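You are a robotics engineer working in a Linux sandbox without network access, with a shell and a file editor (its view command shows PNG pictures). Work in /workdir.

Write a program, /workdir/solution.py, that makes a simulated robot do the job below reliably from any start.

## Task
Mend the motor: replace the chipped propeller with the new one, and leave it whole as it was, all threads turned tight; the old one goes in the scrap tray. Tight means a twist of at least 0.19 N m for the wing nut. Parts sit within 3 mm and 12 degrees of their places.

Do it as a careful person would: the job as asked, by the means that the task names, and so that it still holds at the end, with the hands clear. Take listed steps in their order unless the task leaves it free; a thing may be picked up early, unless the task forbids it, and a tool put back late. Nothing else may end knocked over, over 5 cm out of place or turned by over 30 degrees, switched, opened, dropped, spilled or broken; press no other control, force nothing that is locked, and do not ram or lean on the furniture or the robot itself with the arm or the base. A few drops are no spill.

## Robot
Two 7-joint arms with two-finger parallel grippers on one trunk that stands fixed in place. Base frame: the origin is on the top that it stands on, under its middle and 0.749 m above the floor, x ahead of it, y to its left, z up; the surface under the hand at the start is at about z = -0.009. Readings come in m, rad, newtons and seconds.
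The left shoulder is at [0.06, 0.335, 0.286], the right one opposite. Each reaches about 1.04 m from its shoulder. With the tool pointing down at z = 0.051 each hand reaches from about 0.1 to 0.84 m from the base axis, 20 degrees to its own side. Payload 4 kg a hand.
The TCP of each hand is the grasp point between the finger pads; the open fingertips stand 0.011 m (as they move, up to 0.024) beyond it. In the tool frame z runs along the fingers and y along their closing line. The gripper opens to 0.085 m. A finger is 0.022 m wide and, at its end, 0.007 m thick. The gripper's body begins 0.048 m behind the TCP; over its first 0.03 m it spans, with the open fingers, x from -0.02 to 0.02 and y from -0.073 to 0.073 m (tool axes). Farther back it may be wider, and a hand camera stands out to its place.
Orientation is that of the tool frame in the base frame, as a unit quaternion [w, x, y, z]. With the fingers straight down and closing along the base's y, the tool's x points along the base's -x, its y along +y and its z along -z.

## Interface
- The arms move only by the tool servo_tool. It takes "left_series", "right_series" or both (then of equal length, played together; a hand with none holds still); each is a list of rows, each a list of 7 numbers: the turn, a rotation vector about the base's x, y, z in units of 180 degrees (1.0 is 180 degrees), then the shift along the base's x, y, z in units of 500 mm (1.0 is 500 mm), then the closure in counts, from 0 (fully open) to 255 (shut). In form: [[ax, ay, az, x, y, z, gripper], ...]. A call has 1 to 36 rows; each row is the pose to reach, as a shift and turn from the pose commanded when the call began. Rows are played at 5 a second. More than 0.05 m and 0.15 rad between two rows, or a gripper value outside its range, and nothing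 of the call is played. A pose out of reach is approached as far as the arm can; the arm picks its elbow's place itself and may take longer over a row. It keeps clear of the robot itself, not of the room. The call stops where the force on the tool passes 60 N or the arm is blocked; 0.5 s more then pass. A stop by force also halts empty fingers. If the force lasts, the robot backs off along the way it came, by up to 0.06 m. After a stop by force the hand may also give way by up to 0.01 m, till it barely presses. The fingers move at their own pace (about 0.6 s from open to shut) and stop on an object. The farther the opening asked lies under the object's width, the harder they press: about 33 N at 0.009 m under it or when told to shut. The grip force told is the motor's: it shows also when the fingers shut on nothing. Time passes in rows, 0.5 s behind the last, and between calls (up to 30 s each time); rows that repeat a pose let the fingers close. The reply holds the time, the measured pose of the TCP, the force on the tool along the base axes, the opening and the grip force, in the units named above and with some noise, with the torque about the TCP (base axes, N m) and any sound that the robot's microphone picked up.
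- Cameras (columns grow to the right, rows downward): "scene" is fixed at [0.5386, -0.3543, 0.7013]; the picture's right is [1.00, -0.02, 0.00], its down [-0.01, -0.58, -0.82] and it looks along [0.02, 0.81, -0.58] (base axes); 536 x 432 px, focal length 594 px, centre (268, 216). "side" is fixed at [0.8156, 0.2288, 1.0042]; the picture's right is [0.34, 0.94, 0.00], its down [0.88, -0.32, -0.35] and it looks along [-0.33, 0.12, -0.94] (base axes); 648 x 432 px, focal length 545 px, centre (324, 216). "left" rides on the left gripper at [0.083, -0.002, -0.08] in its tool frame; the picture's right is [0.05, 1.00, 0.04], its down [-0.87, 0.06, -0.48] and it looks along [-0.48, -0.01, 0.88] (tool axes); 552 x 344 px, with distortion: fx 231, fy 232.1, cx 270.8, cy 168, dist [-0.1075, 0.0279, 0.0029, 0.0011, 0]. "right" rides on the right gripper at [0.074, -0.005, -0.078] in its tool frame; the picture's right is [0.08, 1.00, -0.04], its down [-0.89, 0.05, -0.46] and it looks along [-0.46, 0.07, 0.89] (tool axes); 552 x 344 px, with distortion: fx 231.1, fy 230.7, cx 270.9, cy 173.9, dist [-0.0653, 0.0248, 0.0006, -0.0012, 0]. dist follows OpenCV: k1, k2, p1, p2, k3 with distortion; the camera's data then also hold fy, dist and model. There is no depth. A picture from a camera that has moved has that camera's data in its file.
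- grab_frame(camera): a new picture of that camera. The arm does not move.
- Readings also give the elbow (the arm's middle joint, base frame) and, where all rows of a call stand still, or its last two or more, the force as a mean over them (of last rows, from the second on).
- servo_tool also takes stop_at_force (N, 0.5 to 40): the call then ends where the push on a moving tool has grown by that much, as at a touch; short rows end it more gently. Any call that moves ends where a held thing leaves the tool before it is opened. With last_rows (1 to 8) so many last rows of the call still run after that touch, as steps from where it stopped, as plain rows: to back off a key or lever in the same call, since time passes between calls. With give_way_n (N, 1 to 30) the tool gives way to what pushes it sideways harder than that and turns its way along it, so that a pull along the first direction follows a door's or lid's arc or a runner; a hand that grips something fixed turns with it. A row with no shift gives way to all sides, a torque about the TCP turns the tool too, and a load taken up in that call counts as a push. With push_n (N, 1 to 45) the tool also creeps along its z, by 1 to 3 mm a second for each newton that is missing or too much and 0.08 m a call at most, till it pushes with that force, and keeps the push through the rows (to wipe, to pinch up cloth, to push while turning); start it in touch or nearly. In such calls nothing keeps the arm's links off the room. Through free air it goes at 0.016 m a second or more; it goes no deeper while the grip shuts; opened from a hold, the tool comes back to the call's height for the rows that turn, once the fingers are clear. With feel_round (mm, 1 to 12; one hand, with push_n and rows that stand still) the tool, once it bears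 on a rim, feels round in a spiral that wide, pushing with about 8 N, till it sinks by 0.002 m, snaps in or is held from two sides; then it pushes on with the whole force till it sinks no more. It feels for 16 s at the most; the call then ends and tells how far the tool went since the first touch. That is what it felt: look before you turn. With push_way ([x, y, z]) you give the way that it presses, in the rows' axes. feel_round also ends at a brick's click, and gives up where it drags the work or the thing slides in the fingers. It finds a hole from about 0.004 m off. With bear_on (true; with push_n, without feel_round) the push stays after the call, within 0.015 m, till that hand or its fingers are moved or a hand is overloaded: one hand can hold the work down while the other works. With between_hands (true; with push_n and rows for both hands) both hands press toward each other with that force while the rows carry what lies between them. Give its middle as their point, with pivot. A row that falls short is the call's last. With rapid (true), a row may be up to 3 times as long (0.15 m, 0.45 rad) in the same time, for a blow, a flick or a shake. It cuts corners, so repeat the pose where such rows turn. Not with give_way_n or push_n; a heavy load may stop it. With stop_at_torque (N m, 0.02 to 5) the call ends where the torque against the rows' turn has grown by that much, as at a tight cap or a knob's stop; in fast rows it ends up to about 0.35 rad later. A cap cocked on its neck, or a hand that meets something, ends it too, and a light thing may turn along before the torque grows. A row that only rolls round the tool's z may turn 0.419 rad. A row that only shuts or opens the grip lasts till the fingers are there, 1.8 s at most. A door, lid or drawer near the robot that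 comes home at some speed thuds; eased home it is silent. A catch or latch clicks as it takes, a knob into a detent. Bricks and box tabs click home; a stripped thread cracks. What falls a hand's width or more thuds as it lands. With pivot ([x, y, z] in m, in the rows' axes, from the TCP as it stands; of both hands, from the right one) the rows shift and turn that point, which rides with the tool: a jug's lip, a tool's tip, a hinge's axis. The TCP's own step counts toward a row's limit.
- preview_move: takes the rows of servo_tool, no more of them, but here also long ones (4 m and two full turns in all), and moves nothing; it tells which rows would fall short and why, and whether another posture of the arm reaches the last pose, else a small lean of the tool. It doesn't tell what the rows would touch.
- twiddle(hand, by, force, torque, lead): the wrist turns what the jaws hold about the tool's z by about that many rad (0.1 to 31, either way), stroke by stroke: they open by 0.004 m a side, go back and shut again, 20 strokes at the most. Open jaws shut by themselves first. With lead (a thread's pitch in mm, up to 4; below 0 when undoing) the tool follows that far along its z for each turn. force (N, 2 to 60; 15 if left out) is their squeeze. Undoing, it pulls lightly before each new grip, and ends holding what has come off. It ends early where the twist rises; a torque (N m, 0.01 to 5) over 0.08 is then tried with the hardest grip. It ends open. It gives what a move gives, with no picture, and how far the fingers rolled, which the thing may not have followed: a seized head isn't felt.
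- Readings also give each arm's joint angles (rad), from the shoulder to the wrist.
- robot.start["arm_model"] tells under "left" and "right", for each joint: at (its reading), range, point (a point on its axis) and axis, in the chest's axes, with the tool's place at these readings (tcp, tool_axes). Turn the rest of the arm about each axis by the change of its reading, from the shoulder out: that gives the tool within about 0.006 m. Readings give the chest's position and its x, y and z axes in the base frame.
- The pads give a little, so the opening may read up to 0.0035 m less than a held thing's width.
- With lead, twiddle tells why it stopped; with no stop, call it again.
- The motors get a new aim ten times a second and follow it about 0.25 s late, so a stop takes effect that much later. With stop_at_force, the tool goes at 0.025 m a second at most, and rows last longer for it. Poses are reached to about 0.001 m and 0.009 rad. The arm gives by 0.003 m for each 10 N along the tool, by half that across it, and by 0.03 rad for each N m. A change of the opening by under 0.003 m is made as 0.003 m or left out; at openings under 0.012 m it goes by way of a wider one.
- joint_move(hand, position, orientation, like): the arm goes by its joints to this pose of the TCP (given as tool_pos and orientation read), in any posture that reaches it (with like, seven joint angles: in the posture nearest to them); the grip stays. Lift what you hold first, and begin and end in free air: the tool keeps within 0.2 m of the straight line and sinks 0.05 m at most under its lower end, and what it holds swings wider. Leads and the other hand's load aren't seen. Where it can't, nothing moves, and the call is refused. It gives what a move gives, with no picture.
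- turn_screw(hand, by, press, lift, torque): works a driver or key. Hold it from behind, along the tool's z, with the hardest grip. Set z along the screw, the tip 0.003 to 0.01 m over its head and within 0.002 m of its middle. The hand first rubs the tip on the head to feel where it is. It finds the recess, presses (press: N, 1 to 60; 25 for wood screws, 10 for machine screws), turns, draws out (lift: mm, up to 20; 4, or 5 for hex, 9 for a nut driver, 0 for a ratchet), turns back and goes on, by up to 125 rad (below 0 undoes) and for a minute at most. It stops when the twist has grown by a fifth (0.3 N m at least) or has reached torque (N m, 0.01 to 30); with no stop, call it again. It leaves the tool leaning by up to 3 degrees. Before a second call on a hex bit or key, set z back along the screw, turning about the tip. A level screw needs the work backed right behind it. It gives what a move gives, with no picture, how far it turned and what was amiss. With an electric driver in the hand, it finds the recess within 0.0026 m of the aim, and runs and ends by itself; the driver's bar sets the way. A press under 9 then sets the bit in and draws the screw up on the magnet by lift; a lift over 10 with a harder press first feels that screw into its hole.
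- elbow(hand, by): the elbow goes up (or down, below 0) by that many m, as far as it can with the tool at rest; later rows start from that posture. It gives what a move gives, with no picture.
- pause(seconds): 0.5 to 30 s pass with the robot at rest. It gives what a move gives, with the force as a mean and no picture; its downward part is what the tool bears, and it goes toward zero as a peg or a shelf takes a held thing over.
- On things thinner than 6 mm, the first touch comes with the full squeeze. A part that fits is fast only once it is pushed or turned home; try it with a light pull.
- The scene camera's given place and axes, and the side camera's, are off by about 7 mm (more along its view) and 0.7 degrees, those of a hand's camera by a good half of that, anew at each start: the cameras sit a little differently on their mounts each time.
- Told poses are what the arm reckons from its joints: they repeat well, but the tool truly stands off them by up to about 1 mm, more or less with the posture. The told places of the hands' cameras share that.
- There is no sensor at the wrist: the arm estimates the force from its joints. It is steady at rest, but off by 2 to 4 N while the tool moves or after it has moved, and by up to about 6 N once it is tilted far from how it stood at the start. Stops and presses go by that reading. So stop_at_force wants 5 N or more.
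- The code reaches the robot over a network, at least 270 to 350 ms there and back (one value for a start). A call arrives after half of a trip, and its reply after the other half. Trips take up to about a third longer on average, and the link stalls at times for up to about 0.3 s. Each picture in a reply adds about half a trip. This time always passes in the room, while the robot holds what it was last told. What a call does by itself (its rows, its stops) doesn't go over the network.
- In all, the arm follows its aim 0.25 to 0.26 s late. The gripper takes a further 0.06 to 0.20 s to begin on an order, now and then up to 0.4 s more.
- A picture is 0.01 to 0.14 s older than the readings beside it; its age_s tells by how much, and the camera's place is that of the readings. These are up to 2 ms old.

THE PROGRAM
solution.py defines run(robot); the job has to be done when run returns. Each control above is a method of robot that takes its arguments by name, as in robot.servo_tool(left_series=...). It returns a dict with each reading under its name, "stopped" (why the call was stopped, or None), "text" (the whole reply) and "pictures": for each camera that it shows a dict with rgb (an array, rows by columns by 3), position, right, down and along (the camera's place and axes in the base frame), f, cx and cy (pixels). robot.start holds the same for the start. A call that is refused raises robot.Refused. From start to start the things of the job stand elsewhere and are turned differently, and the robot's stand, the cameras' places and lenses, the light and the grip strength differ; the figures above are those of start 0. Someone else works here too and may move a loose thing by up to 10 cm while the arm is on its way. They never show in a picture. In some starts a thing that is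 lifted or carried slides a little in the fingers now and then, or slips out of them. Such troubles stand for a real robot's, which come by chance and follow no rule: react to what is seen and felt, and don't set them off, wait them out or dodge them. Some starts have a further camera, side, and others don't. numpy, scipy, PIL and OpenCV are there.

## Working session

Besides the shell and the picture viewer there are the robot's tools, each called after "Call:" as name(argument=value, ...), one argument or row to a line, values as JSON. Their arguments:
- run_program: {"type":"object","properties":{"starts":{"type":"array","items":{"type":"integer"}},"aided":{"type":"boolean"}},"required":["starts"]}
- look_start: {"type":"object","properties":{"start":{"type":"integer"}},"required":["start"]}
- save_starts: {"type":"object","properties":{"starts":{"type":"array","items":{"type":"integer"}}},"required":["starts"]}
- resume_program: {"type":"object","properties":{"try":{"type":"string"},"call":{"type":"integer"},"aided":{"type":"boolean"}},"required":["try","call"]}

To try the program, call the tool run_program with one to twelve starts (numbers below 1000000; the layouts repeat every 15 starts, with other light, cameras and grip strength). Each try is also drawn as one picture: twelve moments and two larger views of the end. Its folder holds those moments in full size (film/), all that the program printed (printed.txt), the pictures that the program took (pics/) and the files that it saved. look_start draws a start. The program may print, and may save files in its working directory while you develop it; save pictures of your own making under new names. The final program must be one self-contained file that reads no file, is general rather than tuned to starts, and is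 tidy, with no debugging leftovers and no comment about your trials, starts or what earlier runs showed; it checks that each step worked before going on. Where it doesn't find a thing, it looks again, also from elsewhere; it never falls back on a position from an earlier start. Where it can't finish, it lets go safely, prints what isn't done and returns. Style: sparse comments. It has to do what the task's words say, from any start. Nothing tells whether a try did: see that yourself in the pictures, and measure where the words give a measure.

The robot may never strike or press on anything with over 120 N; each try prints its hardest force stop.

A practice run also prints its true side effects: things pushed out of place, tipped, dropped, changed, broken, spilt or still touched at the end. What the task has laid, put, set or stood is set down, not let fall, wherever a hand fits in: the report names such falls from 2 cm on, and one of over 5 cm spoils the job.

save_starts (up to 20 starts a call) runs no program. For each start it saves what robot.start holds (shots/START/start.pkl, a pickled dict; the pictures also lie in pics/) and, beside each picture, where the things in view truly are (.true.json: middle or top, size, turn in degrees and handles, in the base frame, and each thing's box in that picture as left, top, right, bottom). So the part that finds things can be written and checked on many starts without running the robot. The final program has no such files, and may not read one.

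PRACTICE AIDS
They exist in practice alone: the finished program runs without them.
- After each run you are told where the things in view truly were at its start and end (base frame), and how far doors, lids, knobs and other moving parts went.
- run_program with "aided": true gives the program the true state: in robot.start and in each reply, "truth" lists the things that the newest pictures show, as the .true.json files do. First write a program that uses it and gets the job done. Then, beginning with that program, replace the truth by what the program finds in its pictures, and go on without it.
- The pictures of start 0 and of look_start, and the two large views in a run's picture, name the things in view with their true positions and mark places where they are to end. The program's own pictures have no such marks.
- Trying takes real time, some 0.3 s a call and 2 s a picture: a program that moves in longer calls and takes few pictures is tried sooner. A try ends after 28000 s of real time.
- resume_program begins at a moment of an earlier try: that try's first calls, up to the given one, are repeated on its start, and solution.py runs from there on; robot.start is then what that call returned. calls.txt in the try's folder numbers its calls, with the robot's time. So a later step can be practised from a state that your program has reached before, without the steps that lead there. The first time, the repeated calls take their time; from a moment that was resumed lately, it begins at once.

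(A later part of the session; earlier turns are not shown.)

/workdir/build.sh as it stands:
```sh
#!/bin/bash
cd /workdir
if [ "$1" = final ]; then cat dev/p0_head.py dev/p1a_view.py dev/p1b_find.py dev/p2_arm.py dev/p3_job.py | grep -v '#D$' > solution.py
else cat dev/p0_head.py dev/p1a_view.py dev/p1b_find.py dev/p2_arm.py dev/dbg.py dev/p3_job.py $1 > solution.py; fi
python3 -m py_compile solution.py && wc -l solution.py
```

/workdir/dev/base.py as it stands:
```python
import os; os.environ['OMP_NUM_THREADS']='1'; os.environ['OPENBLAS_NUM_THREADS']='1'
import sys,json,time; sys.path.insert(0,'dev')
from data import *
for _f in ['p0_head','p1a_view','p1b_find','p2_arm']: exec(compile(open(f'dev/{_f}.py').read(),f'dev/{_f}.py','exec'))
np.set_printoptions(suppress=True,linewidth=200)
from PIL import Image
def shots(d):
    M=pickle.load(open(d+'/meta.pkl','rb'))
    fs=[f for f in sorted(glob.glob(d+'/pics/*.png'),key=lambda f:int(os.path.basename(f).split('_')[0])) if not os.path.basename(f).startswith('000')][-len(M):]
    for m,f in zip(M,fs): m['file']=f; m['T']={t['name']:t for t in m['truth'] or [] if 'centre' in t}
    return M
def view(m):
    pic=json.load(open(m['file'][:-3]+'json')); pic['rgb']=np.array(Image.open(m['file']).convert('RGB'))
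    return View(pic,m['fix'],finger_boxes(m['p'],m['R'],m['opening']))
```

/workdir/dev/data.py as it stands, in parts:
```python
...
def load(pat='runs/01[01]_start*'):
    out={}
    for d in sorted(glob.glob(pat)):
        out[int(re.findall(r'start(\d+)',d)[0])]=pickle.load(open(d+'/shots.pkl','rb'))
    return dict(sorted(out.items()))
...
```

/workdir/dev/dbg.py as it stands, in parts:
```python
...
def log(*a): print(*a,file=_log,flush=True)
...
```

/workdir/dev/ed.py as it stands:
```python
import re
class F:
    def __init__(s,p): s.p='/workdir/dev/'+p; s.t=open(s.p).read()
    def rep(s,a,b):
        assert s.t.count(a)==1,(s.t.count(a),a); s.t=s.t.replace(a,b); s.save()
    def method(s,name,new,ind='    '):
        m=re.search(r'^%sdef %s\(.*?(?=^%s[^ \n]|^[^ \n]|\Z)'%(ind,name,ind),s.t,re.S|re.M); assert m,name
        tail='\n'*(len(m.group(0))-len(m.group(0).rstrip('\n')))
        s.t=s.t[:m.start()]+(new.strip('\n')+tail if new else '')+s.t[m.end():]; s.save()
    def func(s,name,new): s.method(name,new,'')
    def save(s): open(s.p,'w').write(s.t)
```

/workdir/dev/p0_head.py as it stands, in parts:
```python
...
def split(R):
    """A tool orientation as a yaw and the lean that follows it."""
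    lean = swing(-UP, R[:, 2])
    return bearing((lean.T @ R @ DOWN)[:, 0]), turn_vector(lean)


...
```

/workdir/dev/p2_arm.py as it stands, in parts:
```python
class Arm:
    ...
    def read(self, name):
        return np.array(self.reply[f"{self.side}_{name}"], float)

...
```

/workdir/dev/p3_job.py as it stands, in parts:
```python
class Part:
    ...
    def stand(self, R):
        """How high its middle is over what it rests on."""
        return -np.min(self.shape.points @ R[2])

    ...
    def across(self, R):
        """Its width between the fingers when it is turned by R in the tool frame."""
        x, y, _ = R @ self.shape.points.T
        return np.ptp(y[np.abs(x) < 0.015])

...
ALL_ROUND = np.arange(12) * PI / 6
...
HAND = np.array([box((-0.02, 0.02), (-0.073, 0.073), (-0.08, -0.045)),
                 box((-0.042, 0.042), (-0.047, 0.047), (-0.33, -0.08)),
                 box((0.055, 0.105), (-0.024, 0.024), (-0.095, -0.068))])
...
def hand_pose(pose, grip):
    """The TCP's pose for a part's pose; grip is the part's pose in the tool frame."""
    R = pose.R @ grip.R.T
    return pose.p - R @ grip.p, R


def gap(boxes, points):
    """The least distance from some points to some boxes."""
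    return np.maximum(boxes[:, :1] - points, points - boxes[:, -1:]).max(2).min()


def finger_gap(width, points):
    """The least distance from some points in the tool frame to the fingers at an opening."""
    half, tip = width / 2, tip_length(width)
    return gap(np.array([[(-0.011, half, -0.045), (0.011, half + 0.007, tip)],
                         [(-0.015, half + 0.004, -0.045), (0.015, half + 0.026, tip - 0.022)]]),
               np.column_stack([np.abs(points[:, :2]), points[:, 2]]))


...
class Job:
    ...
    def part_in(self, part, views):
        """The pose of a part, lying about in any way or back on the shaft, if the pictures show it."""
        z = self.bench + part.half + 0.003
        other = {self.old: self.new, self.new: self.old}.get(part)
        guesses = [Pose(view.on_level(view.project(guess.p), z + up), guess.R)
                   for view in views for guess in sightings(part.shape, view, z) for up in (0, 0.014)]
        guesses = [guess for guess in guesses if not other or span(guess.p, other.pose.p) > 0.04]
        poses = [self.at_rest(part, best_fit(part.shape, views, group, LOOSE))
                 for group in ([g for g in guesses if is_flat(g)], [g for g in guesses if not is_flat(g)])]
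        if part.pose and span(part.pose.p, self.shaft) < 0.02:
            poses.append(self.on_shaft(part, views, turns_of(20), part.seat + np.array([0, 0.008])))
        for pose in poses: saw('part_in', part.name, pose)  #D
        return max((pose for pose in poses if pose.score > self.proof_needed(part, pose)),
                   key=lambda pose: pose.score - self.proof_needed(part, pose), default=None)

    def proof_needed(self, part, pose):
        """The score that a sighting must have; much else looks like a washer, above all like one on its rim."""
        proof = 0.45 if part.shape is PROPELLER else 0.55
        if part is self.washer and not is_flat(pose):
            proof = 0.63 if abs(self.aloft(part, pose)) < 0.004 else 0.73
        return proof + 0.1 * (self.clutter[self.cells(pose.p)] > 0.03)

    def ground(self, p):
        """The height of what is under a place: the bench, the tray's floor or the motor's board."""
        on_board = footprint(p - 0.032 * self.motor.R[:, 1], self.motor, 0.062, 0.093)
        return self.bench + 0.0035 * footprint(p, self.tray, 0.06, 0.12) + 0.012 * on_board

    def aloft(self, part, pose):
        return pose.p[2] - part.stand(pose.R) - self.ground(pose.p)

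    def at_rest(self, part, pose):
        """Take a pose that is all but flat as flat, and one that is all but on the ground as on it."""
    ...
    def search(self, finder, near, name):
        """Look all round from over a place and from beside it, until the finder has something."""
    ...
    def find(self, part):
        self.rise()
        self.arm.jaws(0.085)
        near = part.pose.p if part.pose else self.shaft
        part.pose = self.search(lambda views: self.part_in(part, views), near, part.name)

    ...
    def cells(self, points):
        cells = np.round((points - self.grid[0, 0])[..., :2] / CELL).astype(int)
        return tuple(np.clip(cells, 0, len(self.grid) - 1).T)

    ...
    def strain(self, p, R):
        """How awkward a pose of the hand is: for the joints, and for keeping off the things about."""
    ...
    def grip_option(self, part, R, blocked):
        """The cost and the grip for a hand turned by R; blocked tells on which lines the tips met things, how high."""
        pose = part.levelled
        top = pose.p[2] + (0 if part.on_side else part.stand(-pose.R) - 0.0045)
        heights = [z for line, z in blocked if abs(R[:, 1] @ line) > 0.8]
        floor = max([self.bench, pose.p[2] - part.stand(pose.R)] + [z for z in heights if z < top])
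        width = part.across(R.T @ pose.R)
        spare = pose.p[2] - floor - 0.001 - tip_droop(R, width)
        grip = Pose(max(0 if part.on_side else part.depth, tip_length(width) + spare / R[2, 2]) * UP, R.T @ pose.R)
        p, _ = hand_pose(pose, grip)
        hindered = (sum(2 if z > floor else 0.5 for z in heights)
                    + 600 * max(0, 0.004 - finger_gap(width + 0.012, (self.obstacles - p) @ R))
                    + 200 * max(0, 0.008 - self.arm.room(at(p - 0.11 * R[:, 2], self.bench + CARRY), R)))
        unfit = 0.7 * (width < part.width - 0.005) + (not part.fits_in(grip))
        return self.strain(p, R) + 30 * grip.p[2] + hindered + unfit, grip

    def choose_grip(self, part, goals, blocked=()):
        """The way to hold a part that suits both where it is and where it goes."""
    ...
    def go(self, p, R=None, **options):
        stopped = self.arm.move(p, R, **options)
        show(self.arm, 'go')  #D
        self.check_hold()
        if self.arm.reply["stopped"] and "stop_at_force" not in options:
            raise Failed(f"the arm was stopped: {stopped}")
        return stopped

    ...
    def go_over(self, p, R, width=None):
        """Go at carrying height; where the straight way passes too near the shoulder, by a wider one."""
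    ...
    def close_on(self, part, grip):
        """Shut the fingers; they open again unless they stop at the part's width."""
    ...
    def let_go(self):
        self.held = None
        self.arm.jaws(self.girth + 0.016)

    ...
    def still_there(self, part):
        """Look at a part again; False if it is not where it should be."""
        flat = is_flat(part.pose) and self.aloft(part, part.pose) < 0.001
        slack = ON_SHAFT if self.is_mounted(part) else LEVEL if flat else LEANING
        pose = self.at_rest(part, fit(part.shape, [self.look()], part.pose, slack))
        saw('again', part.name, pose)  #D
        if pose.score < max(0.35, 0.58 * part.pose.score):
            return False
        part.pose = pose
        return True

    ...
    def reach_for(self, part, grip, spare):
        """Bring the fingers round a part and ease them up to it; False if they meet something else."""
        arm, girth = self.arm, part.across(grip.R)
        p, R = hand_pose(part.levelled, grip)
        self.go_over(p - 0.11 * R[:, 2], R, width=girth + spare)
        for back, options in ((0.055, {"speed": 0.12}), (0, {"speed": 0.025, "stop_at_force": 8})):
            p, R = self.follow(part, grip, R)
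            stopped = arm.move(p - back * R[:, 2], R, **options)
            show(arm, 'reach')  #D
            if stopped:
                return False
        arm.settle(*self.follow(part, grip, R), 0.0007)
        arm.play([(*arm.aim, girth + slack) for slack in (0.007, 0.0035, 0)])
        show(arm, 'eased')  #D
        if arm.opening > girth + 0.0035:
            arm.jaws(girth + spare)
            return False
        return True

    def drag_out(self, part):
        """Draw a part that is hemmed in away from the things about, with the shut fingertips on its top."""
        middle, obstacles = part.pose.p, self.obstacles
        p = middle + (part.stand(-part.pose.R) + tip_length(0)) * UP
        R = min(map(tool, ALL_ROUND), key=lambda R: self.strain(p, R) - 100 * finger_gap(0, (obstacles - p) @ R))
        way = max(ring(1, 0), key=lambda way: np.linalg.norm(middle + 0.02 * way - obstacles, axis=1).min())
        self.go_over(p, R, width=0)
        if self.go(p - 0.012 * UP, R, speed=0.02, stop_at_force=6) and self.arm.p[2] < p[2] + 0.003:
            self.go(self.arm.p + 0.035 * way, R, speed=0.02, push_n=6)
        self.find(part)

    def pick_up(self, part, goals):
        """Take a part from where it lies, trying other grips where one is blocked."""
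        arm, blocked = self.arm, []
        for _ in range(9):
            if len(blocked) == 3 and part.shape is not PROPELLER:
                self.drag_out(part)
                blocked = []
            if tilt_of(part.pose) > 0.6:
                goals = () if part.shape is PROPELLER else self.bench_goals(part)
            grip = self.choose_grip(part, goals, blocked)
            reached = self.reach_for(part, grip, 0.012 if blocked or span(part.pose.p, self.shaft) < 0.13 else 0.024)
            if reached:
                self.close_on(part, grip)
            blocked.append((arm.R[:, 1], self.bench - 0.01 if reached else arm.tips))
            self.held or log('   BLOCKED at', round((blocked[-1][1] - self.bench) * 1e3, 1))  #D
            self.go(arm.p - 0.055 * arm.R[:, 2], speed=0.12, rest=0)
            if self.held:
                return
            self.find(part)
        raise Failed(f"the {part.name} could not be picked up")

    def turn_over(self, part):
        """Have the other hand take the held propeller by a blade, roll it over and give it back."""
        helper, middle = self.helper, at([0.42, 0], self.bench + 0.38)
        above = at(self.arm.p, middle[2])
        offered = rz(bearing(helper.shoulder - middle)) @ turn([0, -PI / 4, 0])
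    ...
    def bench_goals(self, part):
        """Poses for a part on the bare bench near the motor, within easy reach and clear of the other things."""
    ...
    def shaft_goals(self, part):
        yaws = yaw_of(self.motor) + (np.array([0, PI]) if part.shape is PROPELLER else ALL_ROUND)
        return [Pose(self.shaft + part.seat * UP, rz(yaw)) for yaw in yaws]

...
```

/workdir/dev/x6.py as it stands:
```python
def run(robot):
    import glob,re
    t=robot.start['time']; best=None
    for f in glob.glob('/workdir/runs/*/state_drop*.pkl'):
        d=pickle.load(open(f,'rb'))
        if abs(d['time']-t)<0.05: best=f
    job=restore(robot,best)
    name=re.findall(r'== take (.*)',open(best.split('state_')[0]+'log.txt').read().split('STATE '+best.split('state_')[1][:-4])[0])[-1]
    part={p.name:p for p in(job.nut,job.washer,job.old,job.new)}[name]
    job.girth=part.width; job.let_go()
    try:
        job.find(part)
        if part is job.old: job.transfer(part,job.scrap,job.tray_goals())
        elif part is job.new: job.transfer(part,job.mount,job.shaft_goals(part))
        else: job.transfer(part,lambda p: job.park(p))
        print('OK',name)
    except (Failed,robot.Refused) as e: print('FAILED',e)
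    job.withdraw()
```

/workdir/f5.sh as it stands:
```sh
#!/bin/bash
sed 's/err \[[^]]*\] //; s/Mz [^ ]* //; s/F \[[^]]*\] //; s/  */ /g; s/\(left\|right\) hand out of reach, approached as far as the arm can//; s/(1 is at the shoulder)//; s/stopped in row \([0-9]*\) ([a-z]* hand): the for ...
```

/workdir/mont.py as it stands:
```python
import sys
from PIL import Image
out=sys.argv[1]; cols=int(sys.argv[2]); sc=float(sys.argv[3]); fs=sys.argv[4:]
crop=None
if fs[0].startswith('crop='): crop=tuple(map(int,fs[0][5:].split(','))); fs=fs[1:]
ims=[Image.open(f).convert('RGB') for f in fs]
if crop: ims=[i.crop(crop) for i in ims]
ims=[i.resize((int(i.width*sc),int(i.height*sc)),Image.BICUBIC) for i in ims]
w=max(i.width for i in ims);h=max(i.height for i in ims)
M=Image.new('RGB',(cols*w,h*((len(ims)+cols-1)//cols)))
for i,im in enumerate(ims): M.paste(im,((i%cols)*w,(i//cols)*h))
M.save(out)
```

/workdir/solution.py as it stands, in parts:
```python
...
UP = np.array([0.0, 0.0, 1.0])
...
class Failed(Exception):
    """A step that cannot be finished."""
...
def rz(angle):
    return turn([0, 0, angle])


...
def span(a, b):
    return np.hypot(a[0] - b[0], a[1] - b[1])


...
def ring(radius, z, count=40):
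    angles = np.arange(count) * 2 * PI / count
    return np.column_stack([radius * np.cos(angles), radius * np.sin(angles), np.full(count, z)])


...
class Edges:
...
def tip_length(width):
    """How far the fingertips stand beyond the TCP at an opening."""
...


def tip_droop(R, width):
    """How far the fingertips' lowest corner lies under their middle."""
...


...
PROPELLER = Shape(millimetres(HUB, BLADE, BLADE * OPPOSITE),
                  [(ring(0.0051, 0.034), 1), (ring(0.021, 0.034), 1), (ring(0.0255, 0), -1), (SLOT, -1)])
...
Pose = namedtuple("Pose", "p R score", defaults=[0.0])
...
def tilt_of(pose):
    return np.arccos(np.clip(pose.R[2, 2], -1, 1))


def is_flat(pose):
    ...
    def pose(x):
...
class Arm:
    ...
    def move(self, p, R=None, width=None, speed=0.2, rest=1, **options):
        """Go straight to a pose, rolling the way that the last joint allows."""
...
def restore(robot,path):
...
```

```bash
cd /workdir && cat dev/x5.py; cat > nat.py <<'EOF'
import glob,re,numpy as np
n=0;rows=[]
for d in sorted(glob.glob('runs/*')):
    try: L=open(d+'/log.txt').read().split('\n'); P=open(d+'/printed.txt').read()
    except: continue
    if not('propeller is replaced' in P or 'Stopped' in P): continue
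    if sum('DROPPED' in l and 'left the tool' not in l for l in L)>=2: continue
    c=[l for l in L if l.startswith('cal wing nut')]
    if not c: continue
    vec=lambda s:np.array(s.split(),float)
    sh=vec(re.search(r'\[([^]]*)\]',c[0]).group(1)); n+=1; part=''
    for i,l in enumerate(L):
        if l.startswith('== '): part=l[3:]
        if 'DROPPED' in l:
            p=vec(re.search(r'p \[([^]]*)\]',l).group(1))
            nx=[m for m in L[i:i+12] if 'ERR' in m and m.startswith(('part_in','again','find'))]
            if nx:
                a=re.findall(r'\[([^]]*)\]',nx[0]); t=vec(a[0])-vec(a[1])/1e3
                print(d[5:],part.ljust(24),'at %.3f h %.3f'%(np.hypot(*(p-sh)[:2]),p[2]-sh[2]+0.124),'-> %.3f z %.3f'%(np.hypot(*(t-sh)[:2]),t[2]-sh[2]+0.124),'tilt',nx[0].split()[-1],'OK' if 'is replaced' in P else 'FAIL')
print(n)
EOF
python3 nat.py
```

```text
_run=run
def run(robot):
    rng=np.random.default_rng(int(abs(robot.start['left_tool_pos'][0]*1e4+robot.start['right_tool_pos'][2]*1e7)))
    S=dict(left=None,job=None)
    play=Arm.play; transfer=Job.transfer
    def my_transfer(self,part,*a):
        S['job']=self; S['left']=rng.uniform(0.05,0.25) if self.is_mounted(part) else rng.uniform(0.12,0.16+span(part.pose.p,self.shaft)*0.9)
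        return transfer(self,part,*a)
    def my_play(self,poses,**o):
        job=S['job']
        if job and job.held and S['left'] is not None and self is job.arm and not (job.held is job.nut and span(self.p,job.shaft)<0.01 and poses[-1][0][2]<job.bench+0.16):
            last=self.aim[0]
            for k,row in enumerate(poses):
                S['left']-=np.linalg.norm(row[0]-last); last=row[0]
                if S['left']<0:
                    S['left']=None
                    play(self,poses[:k+1],**o); play(self,[(*self.aim,job.held.width+0.004)]); play(self,[(*self.aim,0)])
                    print('FORCED',job.held.name,'%.0f s, %.0f mm from shaft, %.0f up'%(self.reply['time'],1e3*span(self.p,job.shaft),1e3*(self.p[2]-job.bench)))
                    return None
        return play(self,poses,**o)
    Arm.play=my_play; Job.transfer=my_transfer
    _run(robot)
018_start12 put wing nut             at 0.160 h 0.180 -> 0.160 z 0.008 tilt 0 FAIL
018_start38 put washer               at 0.153 h 0.030 -> 0.158 z 0.002 tilt 0 FAIL
018_start40 put washer               at 0.154 h 0.127 -> 0.156 z 0.004 tilt 0 FAIL
018_start43 put wing nut             at 0.103 h 0.182 -> 0.163 z 0.011 tilt 0 FAIL
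019_start40 take chipped propeller   at 0.002 h 0.150 -> 0.002 z 0.086 tilt 0 OK
019_start43 put wing nut             at 0.153 h 0.183 -> 0.138 z 0.011 tilt 0 OK
019_start43 put washer               at 0.127 h 0.182 -> 0.092 z 0.005 tilt 0 OK
027_start111 take washer              at 0.000 h 0.152 -> 0.001 z 0.106 tilt 0 OK
027_start29 put washer               at 0.167 h 0.116 -> 0.165 z 0.004 tilt 0 OK
029_start116 put wing nut             at 0.113 h 0.181 -> 0.115 z 0.010 tilt 0 FAIL
029_start119 put wing nut             at 0.049 h 0.182 -> 0.105 z 0.010 tilt 90 FAIL
036_start305 put washer               at 0.160 h 0.102 -> 0.166 z 0.005 tilt 0 OK
036_start305 put washer               at 0.159 h 0.101 -> 0.162 z 0.005 tilt 0 OK
036_start306 put new propeller        at 0.266 h 0.171 -> 0.223 z 0.014 tilt 0 OK
036_start308 put washer               at 0.160 h 0.056 -> 0.161 z 0.001 tilt 0 OK
036_start308 put washer               at 0.159 h 0.180 -> 0.159 z 0.001 tilt 0 OK
036_start308 take new propeller       at 0.260 h 0.081 -> 0.262 z 0.014 tilt 0 OK
036_start308 put new propeller        at 0.262 h 0.140 -> 0.257 z 0.014 tilt 0 OK
037_start312 put wing nut             at 0.146 h 0.180 -> 0.145 z 0.008 tilt 0 FAIL
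037_start315 put wing nut             at 0.091 h 0.182 -> 0.204 z 0.010 tilt 90 FAIL
037_start326 put wing nut             at 0.058 h 0.182 -> 0.062 z 0.023 tilt 0 FAIL
054_start388 put new propeller        at 0.193 h 0.132 -> 0.191 z 0.017 tilt 0 OK
054_start388 put washer               at 0.161 h 0.182 -> 0.162 z 0.005 tilt 0 OK
69
```

```bash
cd /workdir && grep -n " 56[36]\.[0-9] s" runs/063_start427/calls.txt; grep -n " 64[24]\.[0-9] s" runs/063_start424/calls.txt; cat > dev/x10.py <<'EOF'
def run(robot):
    print(robot.start['text'][:900])
    for c in ('left','scene','side'):
        try: robot.grab_frame(camera=c)
        except Exception as e: print(e)
EOF
./build.sh dev/x10.py
```

```text
252:252 563.4 s servo_tool
253:253 563.9 s grab_frame
254:254 566.4 s servo_tool
290:290 642.2 s servo_tool
291:291 644.1 s servo_tool
1519 solution.py
```

Call:
resume_program(
  try="063_start427",
  call=254,
  aided=true,
)

```text
start 427: the program ran to its end; ended at 568 s after 3 calls; force stops 0; side effects: tp old is still touched; picture: runs/064_start427/film.png
truly, at the start (base frame, m): new propeller middle [0.492, 0.188, 0.012], turned -152.0 degrees; zinc anode washer middle [0.468, 0.384, 0.104], turned 47.0 degrees; wing nut middle [0.468, 0.384, 0.119], turned 47.0 degrees; chipped propeller middle [0.468, 0.384, 0.082], turned 47.0 degrees; scrap tray top [0.585, 0.554, -0.001], turned 60.0 degrees; leaflet middle [0.315, 0.633, 0.128], turned 57.0 degrees; scrap tray middle [0.585, 0.554, 0.006], turned 60.0 degrees
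truly, at the end (base frame, m): new propeller middle [0.492, 0.188, 0.012], turned -152.0 degrees; zinc anode washer middle [0.414, 0.381, 0.012], turned -126.0 degrees; wing nut middle [0.608, 0.304, 0.006], turned 120.0 degrees; chipped propeller middle [0.468, 0.384, 0.083], turned 46.0 degrees; scrap tray top [0.588, 0.559, -0.001], turned 57.0 degrees; scrap tray middle [0.588, 0.559, 0.006], turned 57.0 degrees; leaflet middle [0.315, 0.633, 0.128], turned 57.0 degrees; yellow plug middle [0.071, 0.143, 0.003], turned 106.0 degrees
time: 566.4
left_tool_pos: [0.418, 0.3227, 0.1005]
left_orientation: [-0.229, 0.754, 0.458, 0.412]
left_force: [2.4, -0.9, 5.0]
left_moment: [0.31, 0.17, 0.29]
left_opening: 0.0363
left_grip_force: 0.1
left_joint angles: [1.372, 0.956, 0.841, 2.286, 0.745, 0.452, -2.534]
left_elbow: [0.1359, -0.0082, 0.525]
right_tool_pos: [0.36, -0.33, 0.42]
right_orientation: [0.001, 0.496, 0.868, 0.002]
right_force: [-1.4, 0.9, 1.1]
right_moment: [-0.08, -0.19, 0.07]
right_opening: 0.0851
right_grip_force: 0.0
right_joint angles: [0.113, -0.037, 0.113, 1.534, 0.002, 1.642, 2.103]
right_elbow: [0.046, -0.3369, 0.7061]
left joints allow a turn about the tool's z of: [6.109, -2.443]
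chest position: [-0.0001, -0.0, 0.2859]
chest axes: [[1.0, 0.0001, 0.0001], [-0.0001, 1.0, 0.0], [-0.0001, 0.0, 1.0]]
stops so far: 1
stopped in row 8 (left hand): the arm was blocked; the commanded pose is now the measured o
```

```bash
cd /workdir && ls runs/064_start427/pics; python3 mont.py /tmp/m.png 2 1.4 $(ls runs/064_start427/pics/*.png | tail -n 3)
```

```text
301_left.json
301_left.png
302_scene.json
302_scene.png
303_side.json
303_side.png
```

View /tmp/m.png

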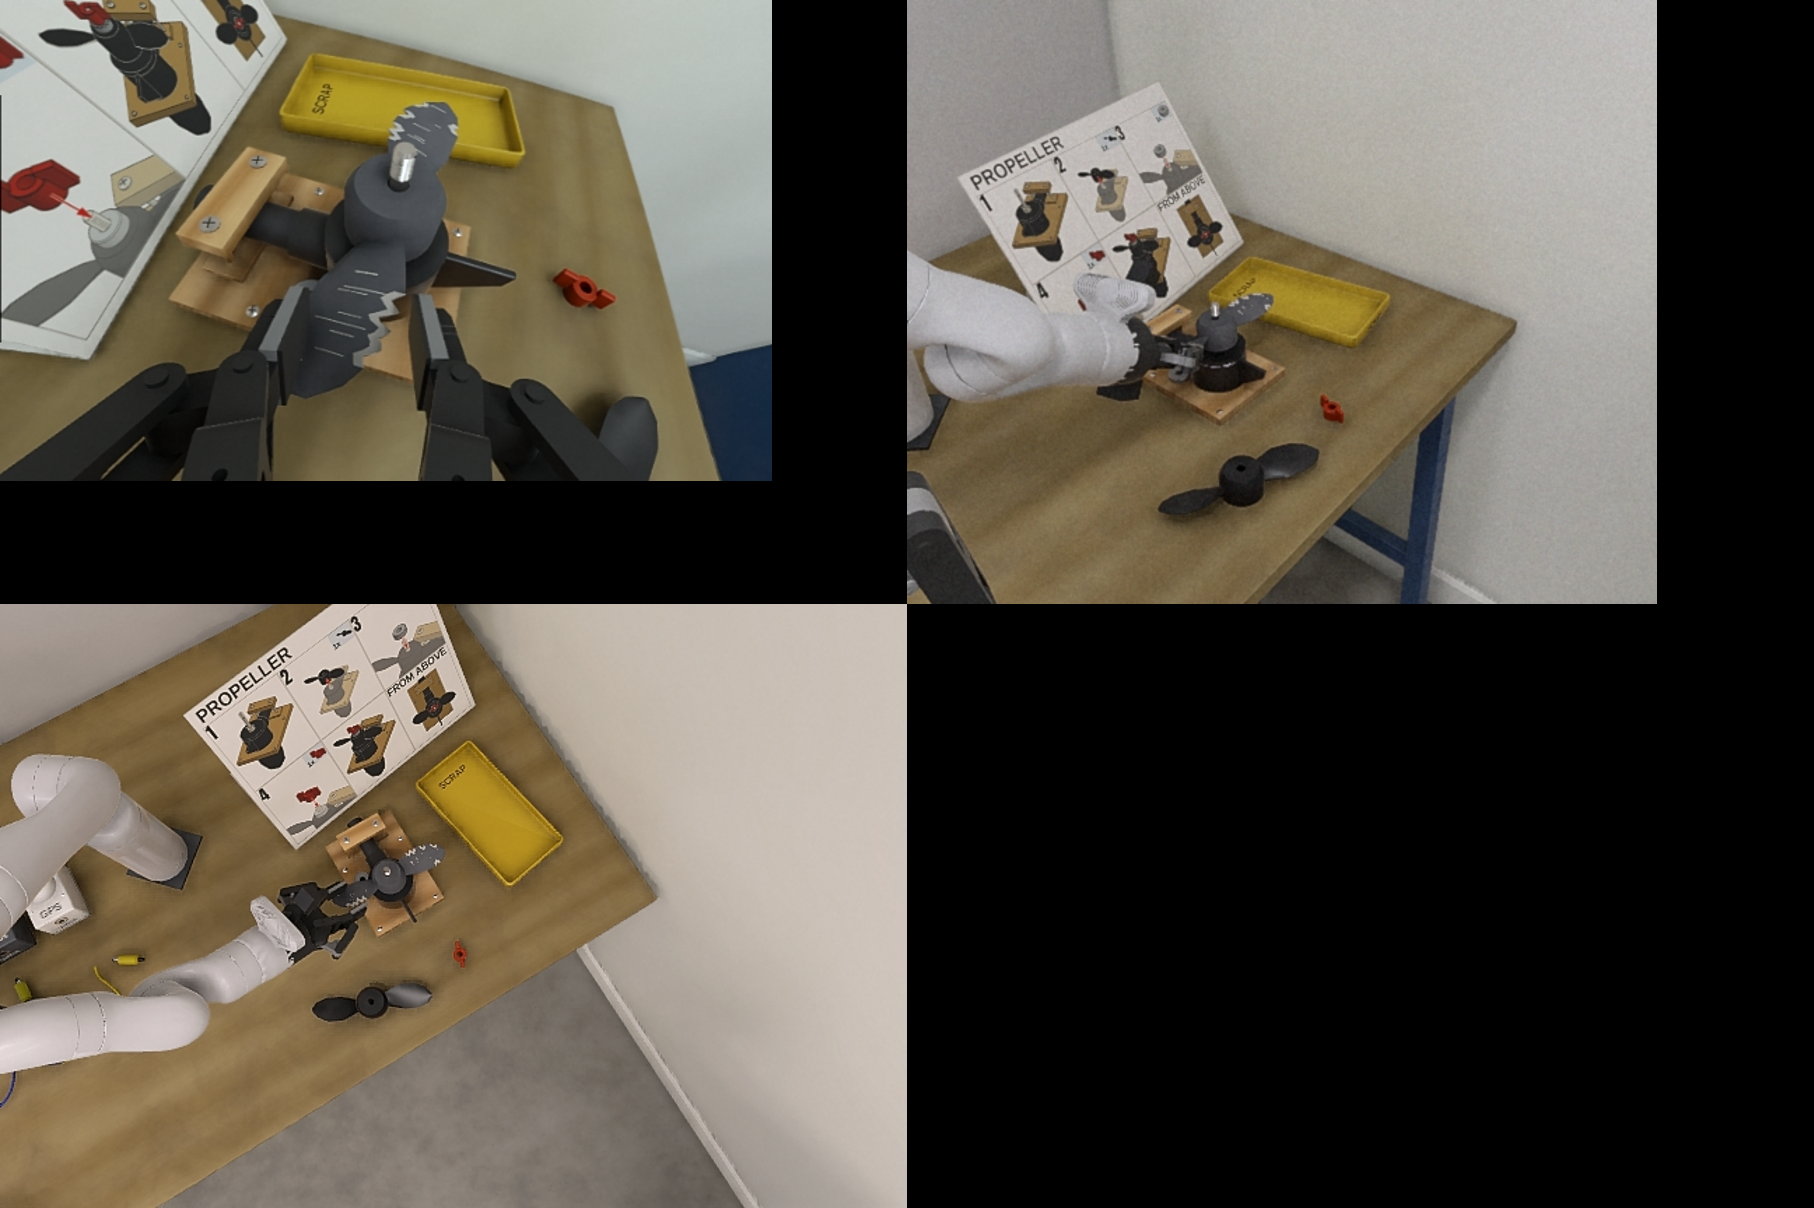

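```bash
cd /workdir && sed -n '/^def is_flat/,/^def calibrate/p' dev/p1b_find.py | sed -n '1,6p'; sed -n '/^def sightings/,/^def [a-r]/p' dev/p1b_find.py; grep -n "part_in" runs/063_start429/log.txt | tail -n 8 | ./f5.sh 150; sed -n 185,215p runs/063_start428/log.txt | grep -v again | ./f5.sh 170; sed -n '96,132p' runs/063_start428/log.txt | ./f5.sh 150 | grep -v " go "
```

```text
def is_flat(pose):
    return abs(pose.R[2, 2]) > 0.9999


def yaw_of(pose):
    return bearing(pose.R[:, 0])
def sightings(shape, view, z):
    """Rough poses in which a picture may show a part whose middle is at about the height z."""
    centre, half = at(view.eye, z), 1.15 * (view.eye[2] - z)
    if shape is NUT:
        turns = turns_of(6, [0, PI / 2, -PI / 2, 2.5, -2.5])
        return [Pose(p, R) for _, p in red_spots(view, z) for R in turns]
    if shape is WASHER:
        return [pose for turns, count in (([np.eye(3)], 6), (turns_of(8, [PI / 2]), 6))
                for pose in outline_peaks(shape, view, centre, half, 0.0015, turns, count)
                if is_grey(shape, view, pose)]
    return [pose for peak in outline_peaks(shape, view, centre, half, 0.003, turns_of(24, [0, PI]), 3)
            for face in (0, PI) for pose in outline_peaks(shape, view, peak.p, 0.12, 0.003, turns_of(36, [face]), 1)]


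def footprint(grid, pose, half_x, half_y):
116:part_in washer #29 [0.4853 0.4213 0.0008] yaw -3.5 tilt 0.0 score 0.74 ERR [ 0.3 -0.7 0.8] yaw -9.5 tilt 0
117:part_in washer #29 [0.1167 0.3006 0.0089] yaw 90.1 tilt 133.2 score 0.61 ERR [-368.3 -121.4 8.9] yaw 84.1 tilt 0
133:part_in washer #35 [0.3664 0.6554 0.0008] yaw 0.4 tilt 0.0 score 0.48 ERR [-169.6 291.4 -7.2] yaw 28.4 tilt 90
134:part_in washer #35 [ 0.5363 0.3702 -0.0069] yaw 150.7 tilt 79.1 score 0.50 ERR [ 0.3 6.2 -14.9] yaw -1.3 tilt 90
135:part_in washer #38 [0.2425 0.7154 0.0067] yaw 4.1 tilt 30.4 score 0.60 ERR [-293.5 351.4 -1.3] yaw 32.1 tilt 90
136:part_in washer #38 [0.3022 0.7549 0.0044] yaw 97.6 tilt 102.5 score 0.57 ERR [-233.8 390.9 -3.6] yaw -54.4 tilt 90
137:part_in washer #41 [0.5395 0.3713 0.0061] yaw -0.3 tilt 26.8 score 0.61 ERR [ 3.5 7.3 -1.9] yaw 27.7 tilt 90
138:part_in washer #41 [0.3461 0.4145 0.0283] yaw 53.7 tilt 85.8 score 0.78 ERR [-189.9 50.5 20.3] yaw 81.7 tilt 90
== take wing nut
 go t=494.1 p [0.4775 0.4851 0.1738] yaw -160.4 roll -0.01 lean [-0.2 0.1] open 0.0563 
 reach t=496.8 p [0.4771 0.485 0.0864] yaw -160.4 roll -0.01 lean [-0.2 0.1] open 0.0563 
 reach t=499.3 p [0.4774 0.4854 0.0716] yaw -160.4 roll -0.02 lean [-0.2 -0.2] open 0.0563 TOUCH 6
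 BLOCKED at 60.2
 go t=501.1 p [0.4769 0.4859 0.1267] yaw -160.4 roll -0.02 lean [-0.2 -0.2] open 0.0563 
 go t=502.7 p [0.4777 0.4856 0.1738] yaw -160.4 roll -0.02 lean [-0.2 -0.2] open 0.0563 
part_in wing nut #57 [0.4773 0.4845 0.0144] yaw 109.3 tilt 0.0 score 0.55 ERR [ 0.3 -1.5 0.4] yaw -0.7 tilt 0
part_in wing nut #57 [0.4752 0.4832 0.0094] yaw 116.2 tilt 161.9 score 0.46 ERR [-1.8 -2.8 -4.6] yaw 6.2 tilt 0
 go t=532.7 p [0.456 0.5453 0.1735] yaw -70.4 roll 1.41 lean [-28.3 -10.2] open 0.0336 
 reach t=535.6 p [0.4659 0.5189 0.0779] yaw -71.0 roll 1.46 lean [-28.4 -9.9] open 0.0336 
 reach t=537.5 p [0.467 0.5173 0.0754] yaw -71.0 roll 1.47 lean [-28.5 -9.7] open 0.0336 TOUCH 3
 BLOCKED at 58.2
 go t=539.3 p [0.4575 0.5437 0.1233] yaw -71.0 roll 1.41 lean [-28.4 -9.9] open 0.0336 
 go t=541.1 p [0.4579 0.5437 0.1737] yaw -71.0 roll 1.41 lean [-28.4 -9.8] open 0.0336 
part_in wing nut #62 [0.4773 0.4846 0.0144] yaw 110.1 tilt 0.0 score 0.59 ERR [ 0.3 -1.4 0.4] yaw 0.1 tilt 0
part_in wing nut #62 [0.4747 0.484 0.0091] yaw 115.2 tilt 162.7 score 0.48 ERR [-2.3 -2. -4.9] yaw 5.2 tilt 0
 go t=570.5 p [0.4772 0.4846 0.1735] yaw -160.1 roll -0.00 lean [-0.3 -0.1] open 0.056 
 reach t=573.2 p [0.4771 0.4853 0.0861] yaw -160.5 roll -0.02 lean [-0.2 -0.2] open 0.056 
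 reach t=575.7 p [0.4781 0.4858 0.0714] yaw -160.5 roll -0.02 lean [-0.4 -0.5] open 0.056 TOUCH 6
 BLOCKED at 59.7
 go t=577.5 p [0.4775 0.4864 0.1262] yaw -160.5 roll -0.02 lean [-0.1 -0.5] open 0.056 
 go t=579.0 p [0.4775 0.4865 0.1735] yaw -160.4 roll -0.02 lean [-0.1 -0.5] open 0.056 
part_in wing nut #67 [0.4775 0.4846 0.0144] yaw 110.0 tilt 0.0 score 0.57 ERR [ 0.5 -1.4 0.4] yaw -0.0 tilt 0
part_in wing nut #67 [0.4755 0.4832 0.0085] yaw 116.7 tilt 163.3 score 0.47 ERR [-1.5 -2.8 -5.5] yaw 6.7 tilt 0
 closed t=234.1 p [0.4981 0.415 0.1219] yaw -157.2 roll 0.21 lean [-0.1 -0. ] open 0.0261 
 DROPPED t=236.1 p [0.4976 0.4151 0.1552] yaw -157.2 roll 0.21 lean [-0.1 -0. ] open 0.0 stopped in row 8 (left hand): the held thing left the tool; t
STATE drop237 t=237.5 [ 0.356 0.592 0.838 1.765 -0.51 1.018 0.274]
part_in washer #25 [ 0.4148 0.2408 -0.0068] yaw -3.2 tilt 18.8 score 0.39 ERR [ -83.2 -174.2 -106.8] yaw -51.2 tilt 0
part_in washer #25 [0.515 0.4399 0.0181] yaw 167.4 tilt 84.5 score 0.39 ERR [ 17. 24.9 -81.9] yaw -60.6 tilt 0
part_in washer #25 [0.498 0.4144 0.1 ] yaw 135.2 tilt 0.0 score 0.62 ERR [ 0. -0.6 0. ] yaw 87.2 tilt 0
== take washer
 closed t=271.4 p [0.4981 0.4142 0.1219] yaw -164.9 roll 0.07 lean [-0.2 -0. ] open 0.0275 
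== put washer
 DROPPED t=280.2 p [0.4686 0.4279 0.1737] yaw -166.3 roll -0.00 lean [0.2 0.1] open 0.0 
STATE drop281 t=281.6 [ 0.347 0.506 0.845 1.82 -0.436 1.016 0.433]
part_in washer #28 [ 0.2232 0.3303 -0.0036] yaw 6.3 tilt 0.0 score 0.62 ERR [-0.8 -1.7 0.4] yaw -1.7 tilt 0
part_in washer #28 [ 0.4633 0.4398 -0.0035] yaw 136.1 tilt 82.8 score 0.35 ERR [239.3 107.8 0.5] yaw -51.9 tilt 0
== take washer
again washer #29 [ 0.2243 0.3316 -0.0036] yaw 8.6 tilt 0.0 score 0.66 ERR [ 0.3 -0.4 0.4] yaw 0.6 tilt 0
 reach t=312.1 p [0.2478 0.334 0.0707] yaw -173.8 roll 0.09 lean [-1.9 17.9] open 0.0519 
again washer #30 [ 0.224 0.3318 -0.0036] yaw 7.1 tilt 0.0 score 0.56 ERR [-0. -0.2 0.4] yaw -0.9 tilt 0
 reach t=316.0 p [0.2309 0.3326 0.0187] yaw -173.8 roll 0.09 lean [-1.9 17.9] open 0.0519 
again washer #31 [ 0.2234 0.3319 -0.0036] yaw 7.8 tilt 0.0 score 0.44 ERR [-0.6 -0.1 0.4] yaw -0.2 tilt 0
 eased t=318.1 p [0.2311 0.3326 0.0188] yaw -173.8 roll 0.09 lean [-1.9 17.9] open 0.0281 
 closed t=319.2 p [0.2311 0.3326 0.0189] yaw -173.8 roll 0.09 lean [-1.9 17.9] open 0.0281 
 DROPPED t=320.9 p [0.2474 0.3341 0.0692] yaw -173.7 roll 0.09 lean [-2. 17.8] open 0.0 stopped in row 5 (left hand): the held thing left the tool; th
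STATE drop322 t=322.3 [ 0.094 0.461 0.194 2.375 -0.154 0.634 0.124]
part_in washer #34 [ 0.2356 0.3361 -0.0036] yaw -7.7 tilt 0.0 score 0.75 ERR [-0.4 0.1 0.4] yaw -14.7 tilt 0
part_in washer #34 [0.1623 0.3875 0.0255] yaw 43.5 tilt 97.1 score 0.54 ERR [-73.7 51.5 29.5] yaw 36.5 tilt 0
```

```bash
cd /workdir && sed -n '/^def best_fit/,/^def [c-z]/p;/^def is_grey/,/^def s/p;/^def outline_peaks/,/^def [a-n]/p' dev/p1b_find.py; cat dev/t_part.py
```

```text
def best_fit(shape, views, guesses, slack, frame=np.eye(3)):
    rough = sorted((fit(shape, views, guess, slack, (6, 3), frame) for guess in guesses), key=lambda f: -f.score)
    fine = [fit(shape, views, guess, slack, (4, 2.5, 2, 2), frame) for guess in rough[:3]]
    return max(fine, key=lambda f: f.score, default=Pose(np.zeros(3), np.eye(3)))


def red_spots(view, z):
def outline_peaks(shape, view, centre, half, cell, turns, count=4):
    """Places on a level where the picture's edges run like the shape's outline in one of the given turns."""
    image, valid, grid = view.plan(centre, half, cell)
    image = cv2.GaussianBlur(image, (0, 0), 1.2)
    gx, gy = np.gradient(image, axis=(0, 1))
    total = np.sum(gx * gx + gy * gy, 2) + (0.03 * image.mean(2) + 1) ** 2
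    field = np.dstack([np.sum(gx * gx - gy * gy, 2), np.sum(2 * gx * gy, 2)]) * (valid / total)[..., None]
    radius = int(np.linalg.norm(shape.points, axis=1).max() / cell) + 3
    field = np.pad(field, ((radius, radius), (radius, radius), (0, 0))).astype(np.float32)
    far = 200 * (view.eye - centre)
    cy, cx = radius + 0.5 + far[:2] / cell
    above = View({"rgb": np.zeros((1, 1, 3)), "position": far, "right": [0, 1, 0], "down": [1, 0, 0],
                  "along": -UP, "f": far[2] / cell, "cx": cx, "cy": cy})
    scores = []
    for R in turns:
        points, normals, _ = shape.outline(above, np.zeros(3), R, 1.0)
        columns, rows = np.round(above.project(points @ R.T)).astype(int).T
        ny, nx = normals.T
        pattern = np.zeros((2 * radius + 1, 2 * radius + 1, 2), np.float32)
        np.add.at(pattern, (rows, columns), np.column_stack([nx * nx - ny * ny, 2 * nx * ny]) / len(points))
        scores.append(cv2.matchTemplate(field, pattern, cv2.TM_CCORR))
    score, which = np.max(scores, 0), np.argmax(scores, 0)
    peaks = np.argwhere((score == ndimage.maximum_filter(score, radius // 2 | 1)) & (score > 0.12))
    peaks = sorted(map(tuple, peaks), key=lambda peak: -score[peak])[:count]
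    return [Pose(grid[peak], turns[which[peak]], score[peak]) for peak in peaks]


def is_grey(shape, view, pose):
def is_grey(shape, view, pose):
    colour = np.median(view.sample(view.project(pose.p + 0.75 * shape.points @ pose.R.T)), 0)
    return np.ptp(colour) < 0.42 * (colour.max() + 12)


def sightings(shape, view, z):
exec(open('dev/base.py').read())
import re
from multiprocessing import Pool
exec(compile(''.join(l for l in open('dev/p3_job.py') if not l.rstrip().endswith('#D')),'p3','exec'))
class Rb: start=pickle.load(open('shots/0/start.pkl','rb'))
def one(d):
    M=shots(d); out=[]
    if len(M)<10: return out
    ev=sorted({(m.group(1),int(m.group(2))) for m in re.finditer(r'^part_in (.*?) #(\d+)',open(d+'/log.txt').read(),re.M)},key=lambda e:e[1])
    for name,i in ev:
        ms=M[:3] if i==7 else M[i-2:i+1]
        for m in ms: m['fix']=M[-1]['fix']
        V=[view(m) for m in ms]; T={}
        for m in ms: T.update(m['T'])
        job=Job(Rb); job.bench=M[-1]['bench']; job.shaft=M[-1]['shaft']
        for p in (job.old,job.new):
            if p.name!=name: p.pose=Pose(np.array(T.get(p.name,{'centre':[9,9,9]})['centre']),np.eye(3))
        part={p.name:p for p in(job.nut,job.washer,job.old,job.new)}[name]
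        got=[]; ar=job.at_rest; job.at_rest=lambda a,b:(got.append(b),ar(a,b))[1]
        t0=time.process_time(); r=job.part_in(part,V); t0=time.process_time()-t0
        if i==7:
            tr=job.tray_in(V); out.append(("tray",span(tr.p,T["scrap tray"]["centre"])<0.006,round(tr.score,2),d[5:],i,True,[span(tr.p,T["scrap tray"]["centre"])]))
        g=got[0]; t=T.get({'washer':'zinc anode washer'}.get(name,name))
        e=np.linalg.norm(g.p-t['centre'])*1e3 if t else 999
        out.append((name,e<5,round(g.score,2),d[5:],i,bool(r),[round(Edges(v,part.shape,g.p,g.R,2).score(g.p,g.R),2) for v in V],round((g.p[2]-job.bench-part.stand(g.R))*1e3,1),round(t0,1)))
    return out
ds=[d for d in sorted(glob.glob('runs/01[89]_*')+glob.glob('runs/02[37]_*')) if '023_start111' not in d]
R=sum(Pool(2).map(one,ds),[])
for name in {r[0] for r in R}:
    for ok in (True,False):
        a=sorted((r for r in R if r[:2]==(name,ok)),reverse=not ok); print(name,ok,len(a))
        for r in a[:5]: print('    ',*r[2:6],np.array(r[6]),*r[7:])
```

```bash
cd /workdir/dev && cat > _e.py <<'EOF'
from ed import F
f=F('p3_job.py')
f.method('proof_needed','''
    def proof_needed(self, part, pose):
        """The score that a sighting must have; much else looks like a washer, above all like one on its rim."""
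        proof, clutter = 0.45 if part.shape is PROPELLER else 0.55, self.clutter[self.cells(pose.p)]
        if part is self.washer and not is_flat(pose):
            proof = 0.63 + 20 * abs(self.aloft(part, pose)) + clutter
        return proof + 0.1 * (clutter > 0.03)
''')
f.rep('''        spare = pose.p[2] - floor - 0.001 - tip_droop(R, width)
        grip = Pose(max(0 if part.on_side else part.depth, tip_length(width) + spare / R[2, 2]) * UP, R.T @ pose.R)
''','''        # Leaning fingers reach down to a flat washer with their lower corners only.
        aside = -0.008 * np.clip(2 * R[2, 0], -1, 1) if part is self.washer and not part.on_side else 0
        spare = pose.p[2] - aside * R[2, 0] - floor - 0.001 - tip_droop(R, width)
        depth = max(0 if part.on_side else part.depth, tip_length(width) + spare / R[2, 2])
        grip = Pose(np.array([aside, 0, depth]), R.T @ pose.R)
''')
f.rep("max(0.35, 0.58 * part.pose.score)","max(0.28, 0.58 * (part.pose.score or 0.6))")
f.rep('''        for back, options in ((0.055, {"speed": 0.12}), (0, {"speed": 0.025, "stop_at_force": 8})):
''','''        for back, force in ((0.055, 10), (0, 8)):
''')
f.rep("stopped = arm.move(p - back * R[:, 2], R, **options)","stopped = arm.move(p - back * R[:, 2], R, speed=0.025, stop_at_force=force)")
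f.method('drag_out','''
    def drag_out(self, part):
        """Draw a part that is hemmed in away from the things about, with the shut fingertips on its top."""
        middle, obstacles = part.pose.p, self.obstacles
        p = middle + (part.stand(-part.pose.R) + tip_length(0)) * UP
        R = min(map(tool, ALL_ROUND), key=lambda R: self.strain(p, R) - 100 * finger_gap(0, (obstacles - p) @ R))
        walls = obstacles[obstacles[:, 2] > self.ground(middle)]
        way = max(ring(1, 0), key=lambda way: np.linalg.norm(middle + 0.02 * way - walls, axis=1).min())
        self.go_over(p, R, width=0)
        if self.go(p - 0.012 * UP, R, speed=0.02, stop_at_force=6) and self.arm.p[2] < p[2] + 0.003:
            self.go(self.arm.p - 0.001 * UP, R, speed=0.02)
            self.go(self.arm.aim[0] + 0.035 * way, R, speed=0.02, stop_at_force=12)
        self.find(part)
''')
f.method('pick_up','''
    def pick_up(self, part, goals):
        """Take a part from where it lies, trying other grips where one is blocked or the part sticks."""
        arm, blocked = self.arm, []
        for _ in range(9):
            if len(blocked) == 3 and part.shape is not PROPELLER:
                self.drag_out(part)
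                blocked = []
            if tilt_of(part.pose) > 0.6:
                goals = () if part.shape is PROPELLER else self.bench_goals(part)
            grip, tight = self.choose_grip(part, goals, blocked), blocked or span(part.pose.p, self.shaft) < 0.13
            try:
                reached = self.reach_for(part, grip, 0.012 if tight else 0.024)
                blocked.append((arm.R[:, 1], self.bench - 0.01 if reached else arm.tips))
                if reached and self.close_on(part, grip):
                    if self.go(arm.p - 0.012 * arm.R[:, 2], speed=0.025, rest=0, stop_at_force=15):
                        self.let_go()
                self.held or log('   BLOCKED at', round((blocked[-1][1] - self.bench) * 1e3, 1))  #D
            finally:
                self.go(arm.p - 0.095 * arm.R[:, 2], speed=0.12, rest=0)
            if self.held:
                return
            self.find(part)
        raise Failed(f"the {part.name} could not be picked up")
''')
EOF
python3 _e.py; cd ..; ./build.sh dev/x6.py; cat > dev/t_grip.py <<'EOF'
import sys,os
os.makedirs('/tmp/w',exist_ok=True); os.chdir('/tmp/w')
exec(open('/workdir/solution.py').read())
class Rb: start=pickle.load(open('/workdir/shots/0/start.pkl','rb'))
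import glob
def case(d,name,p,R=np.eye(3),mount=False):
    job=restore(Rb,sorted(glob.glob('/workdir/runs/%s/state_drop*'%d))[0]); part=getattr(job,name)
    part.pose=job.at_rest(part,Pose(np.array(p),R))
    goals=job.shaft_goals(part) if mount else ()
    try: g=job.choose_grip(part,goals)
    except Failed as e: print(d,e); return
    q,Q=hand_pose(part.levelled,g); y,l=split(Q)
    print(d,'motor frame',((part.pose.p-job.shaft)@job.motor.R).round(3),'grip',(g.p*1e3).round(1),'yaw %.0f'%np.degrees(y),'lean',np.degrees(l[:2]).round(),'cost %.2f strain %.2f'%(job.grip_option(part,Q,[])[0],job.strain(q,Q)),'fgap %.1f'%(1e3*finger_gap(part.across(g.R)+0.012,(job.obstacles-q)@Q)),'hgap %.1f'%(1e3*gap(HAND,(job.obstacles-q)@Q)))
if __name__=='__main__':
    case('063_start424','washer',[0.48,0.393,0.009])
    case('063_start425','washer',[0.517,0.436,0.012])
    case('063_start426','washer',[0.277,-0.571,0.016])
    case('063_start427','washer',[0.414,0.381,0.012])
    case('063_start431','washer',[0.262,-0.399,0.015])
    case('063_start428','nut',[0.477,0.486,0.014],rz(np.radians(111)))
EOF
python3 dev/t_grip.py
```

```text
1540 solution.py
063_start424 motor frame [-0.027  0.046  0.016] grip [-6.5  0.  21.5] yaw 120 lean [-21. -12.] cost 5.07 strain 1.26 fgap -1.3 hgap 6.0
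063_start425 motor frame [ 0.023 -0.045  0.016] grip [-0.   0.  21.5] yaw -90 lean [0. 0.] cost 4.38 strain 2.27 fgap 1.6 hgap -7.0
063_start426 motor frame [-0.029  0.069  0.017] grip [-8.   0.  21.5] yaw 90 lean [-63.   0.] cost 4.99 strain 2.20 fgap 2.1 hgap 8.1
063_start427 motor frame [-0.039  0.037  0.017] grip [-0.   0.  21.5] yaw -90 lean [0. 0.] cost 4.41 strain 2.27 fgap 1.5 hgap -7.0
063_start431 motor frame [0.03  0.029 0.017] grip [ 4.9  0.  21.6] yaw -120 lean [-16.   9.] cost 3.54 strain 2.89 fgap 7.0 hgap -11.2
063_start428 motor frame [0.038 0.063 0.023] grip [ 0.   0.  19.1] yaw -69 lean [-28. -11.] cost 7.94 strain 1.51 fgap -2.9 hgap 4.7
```

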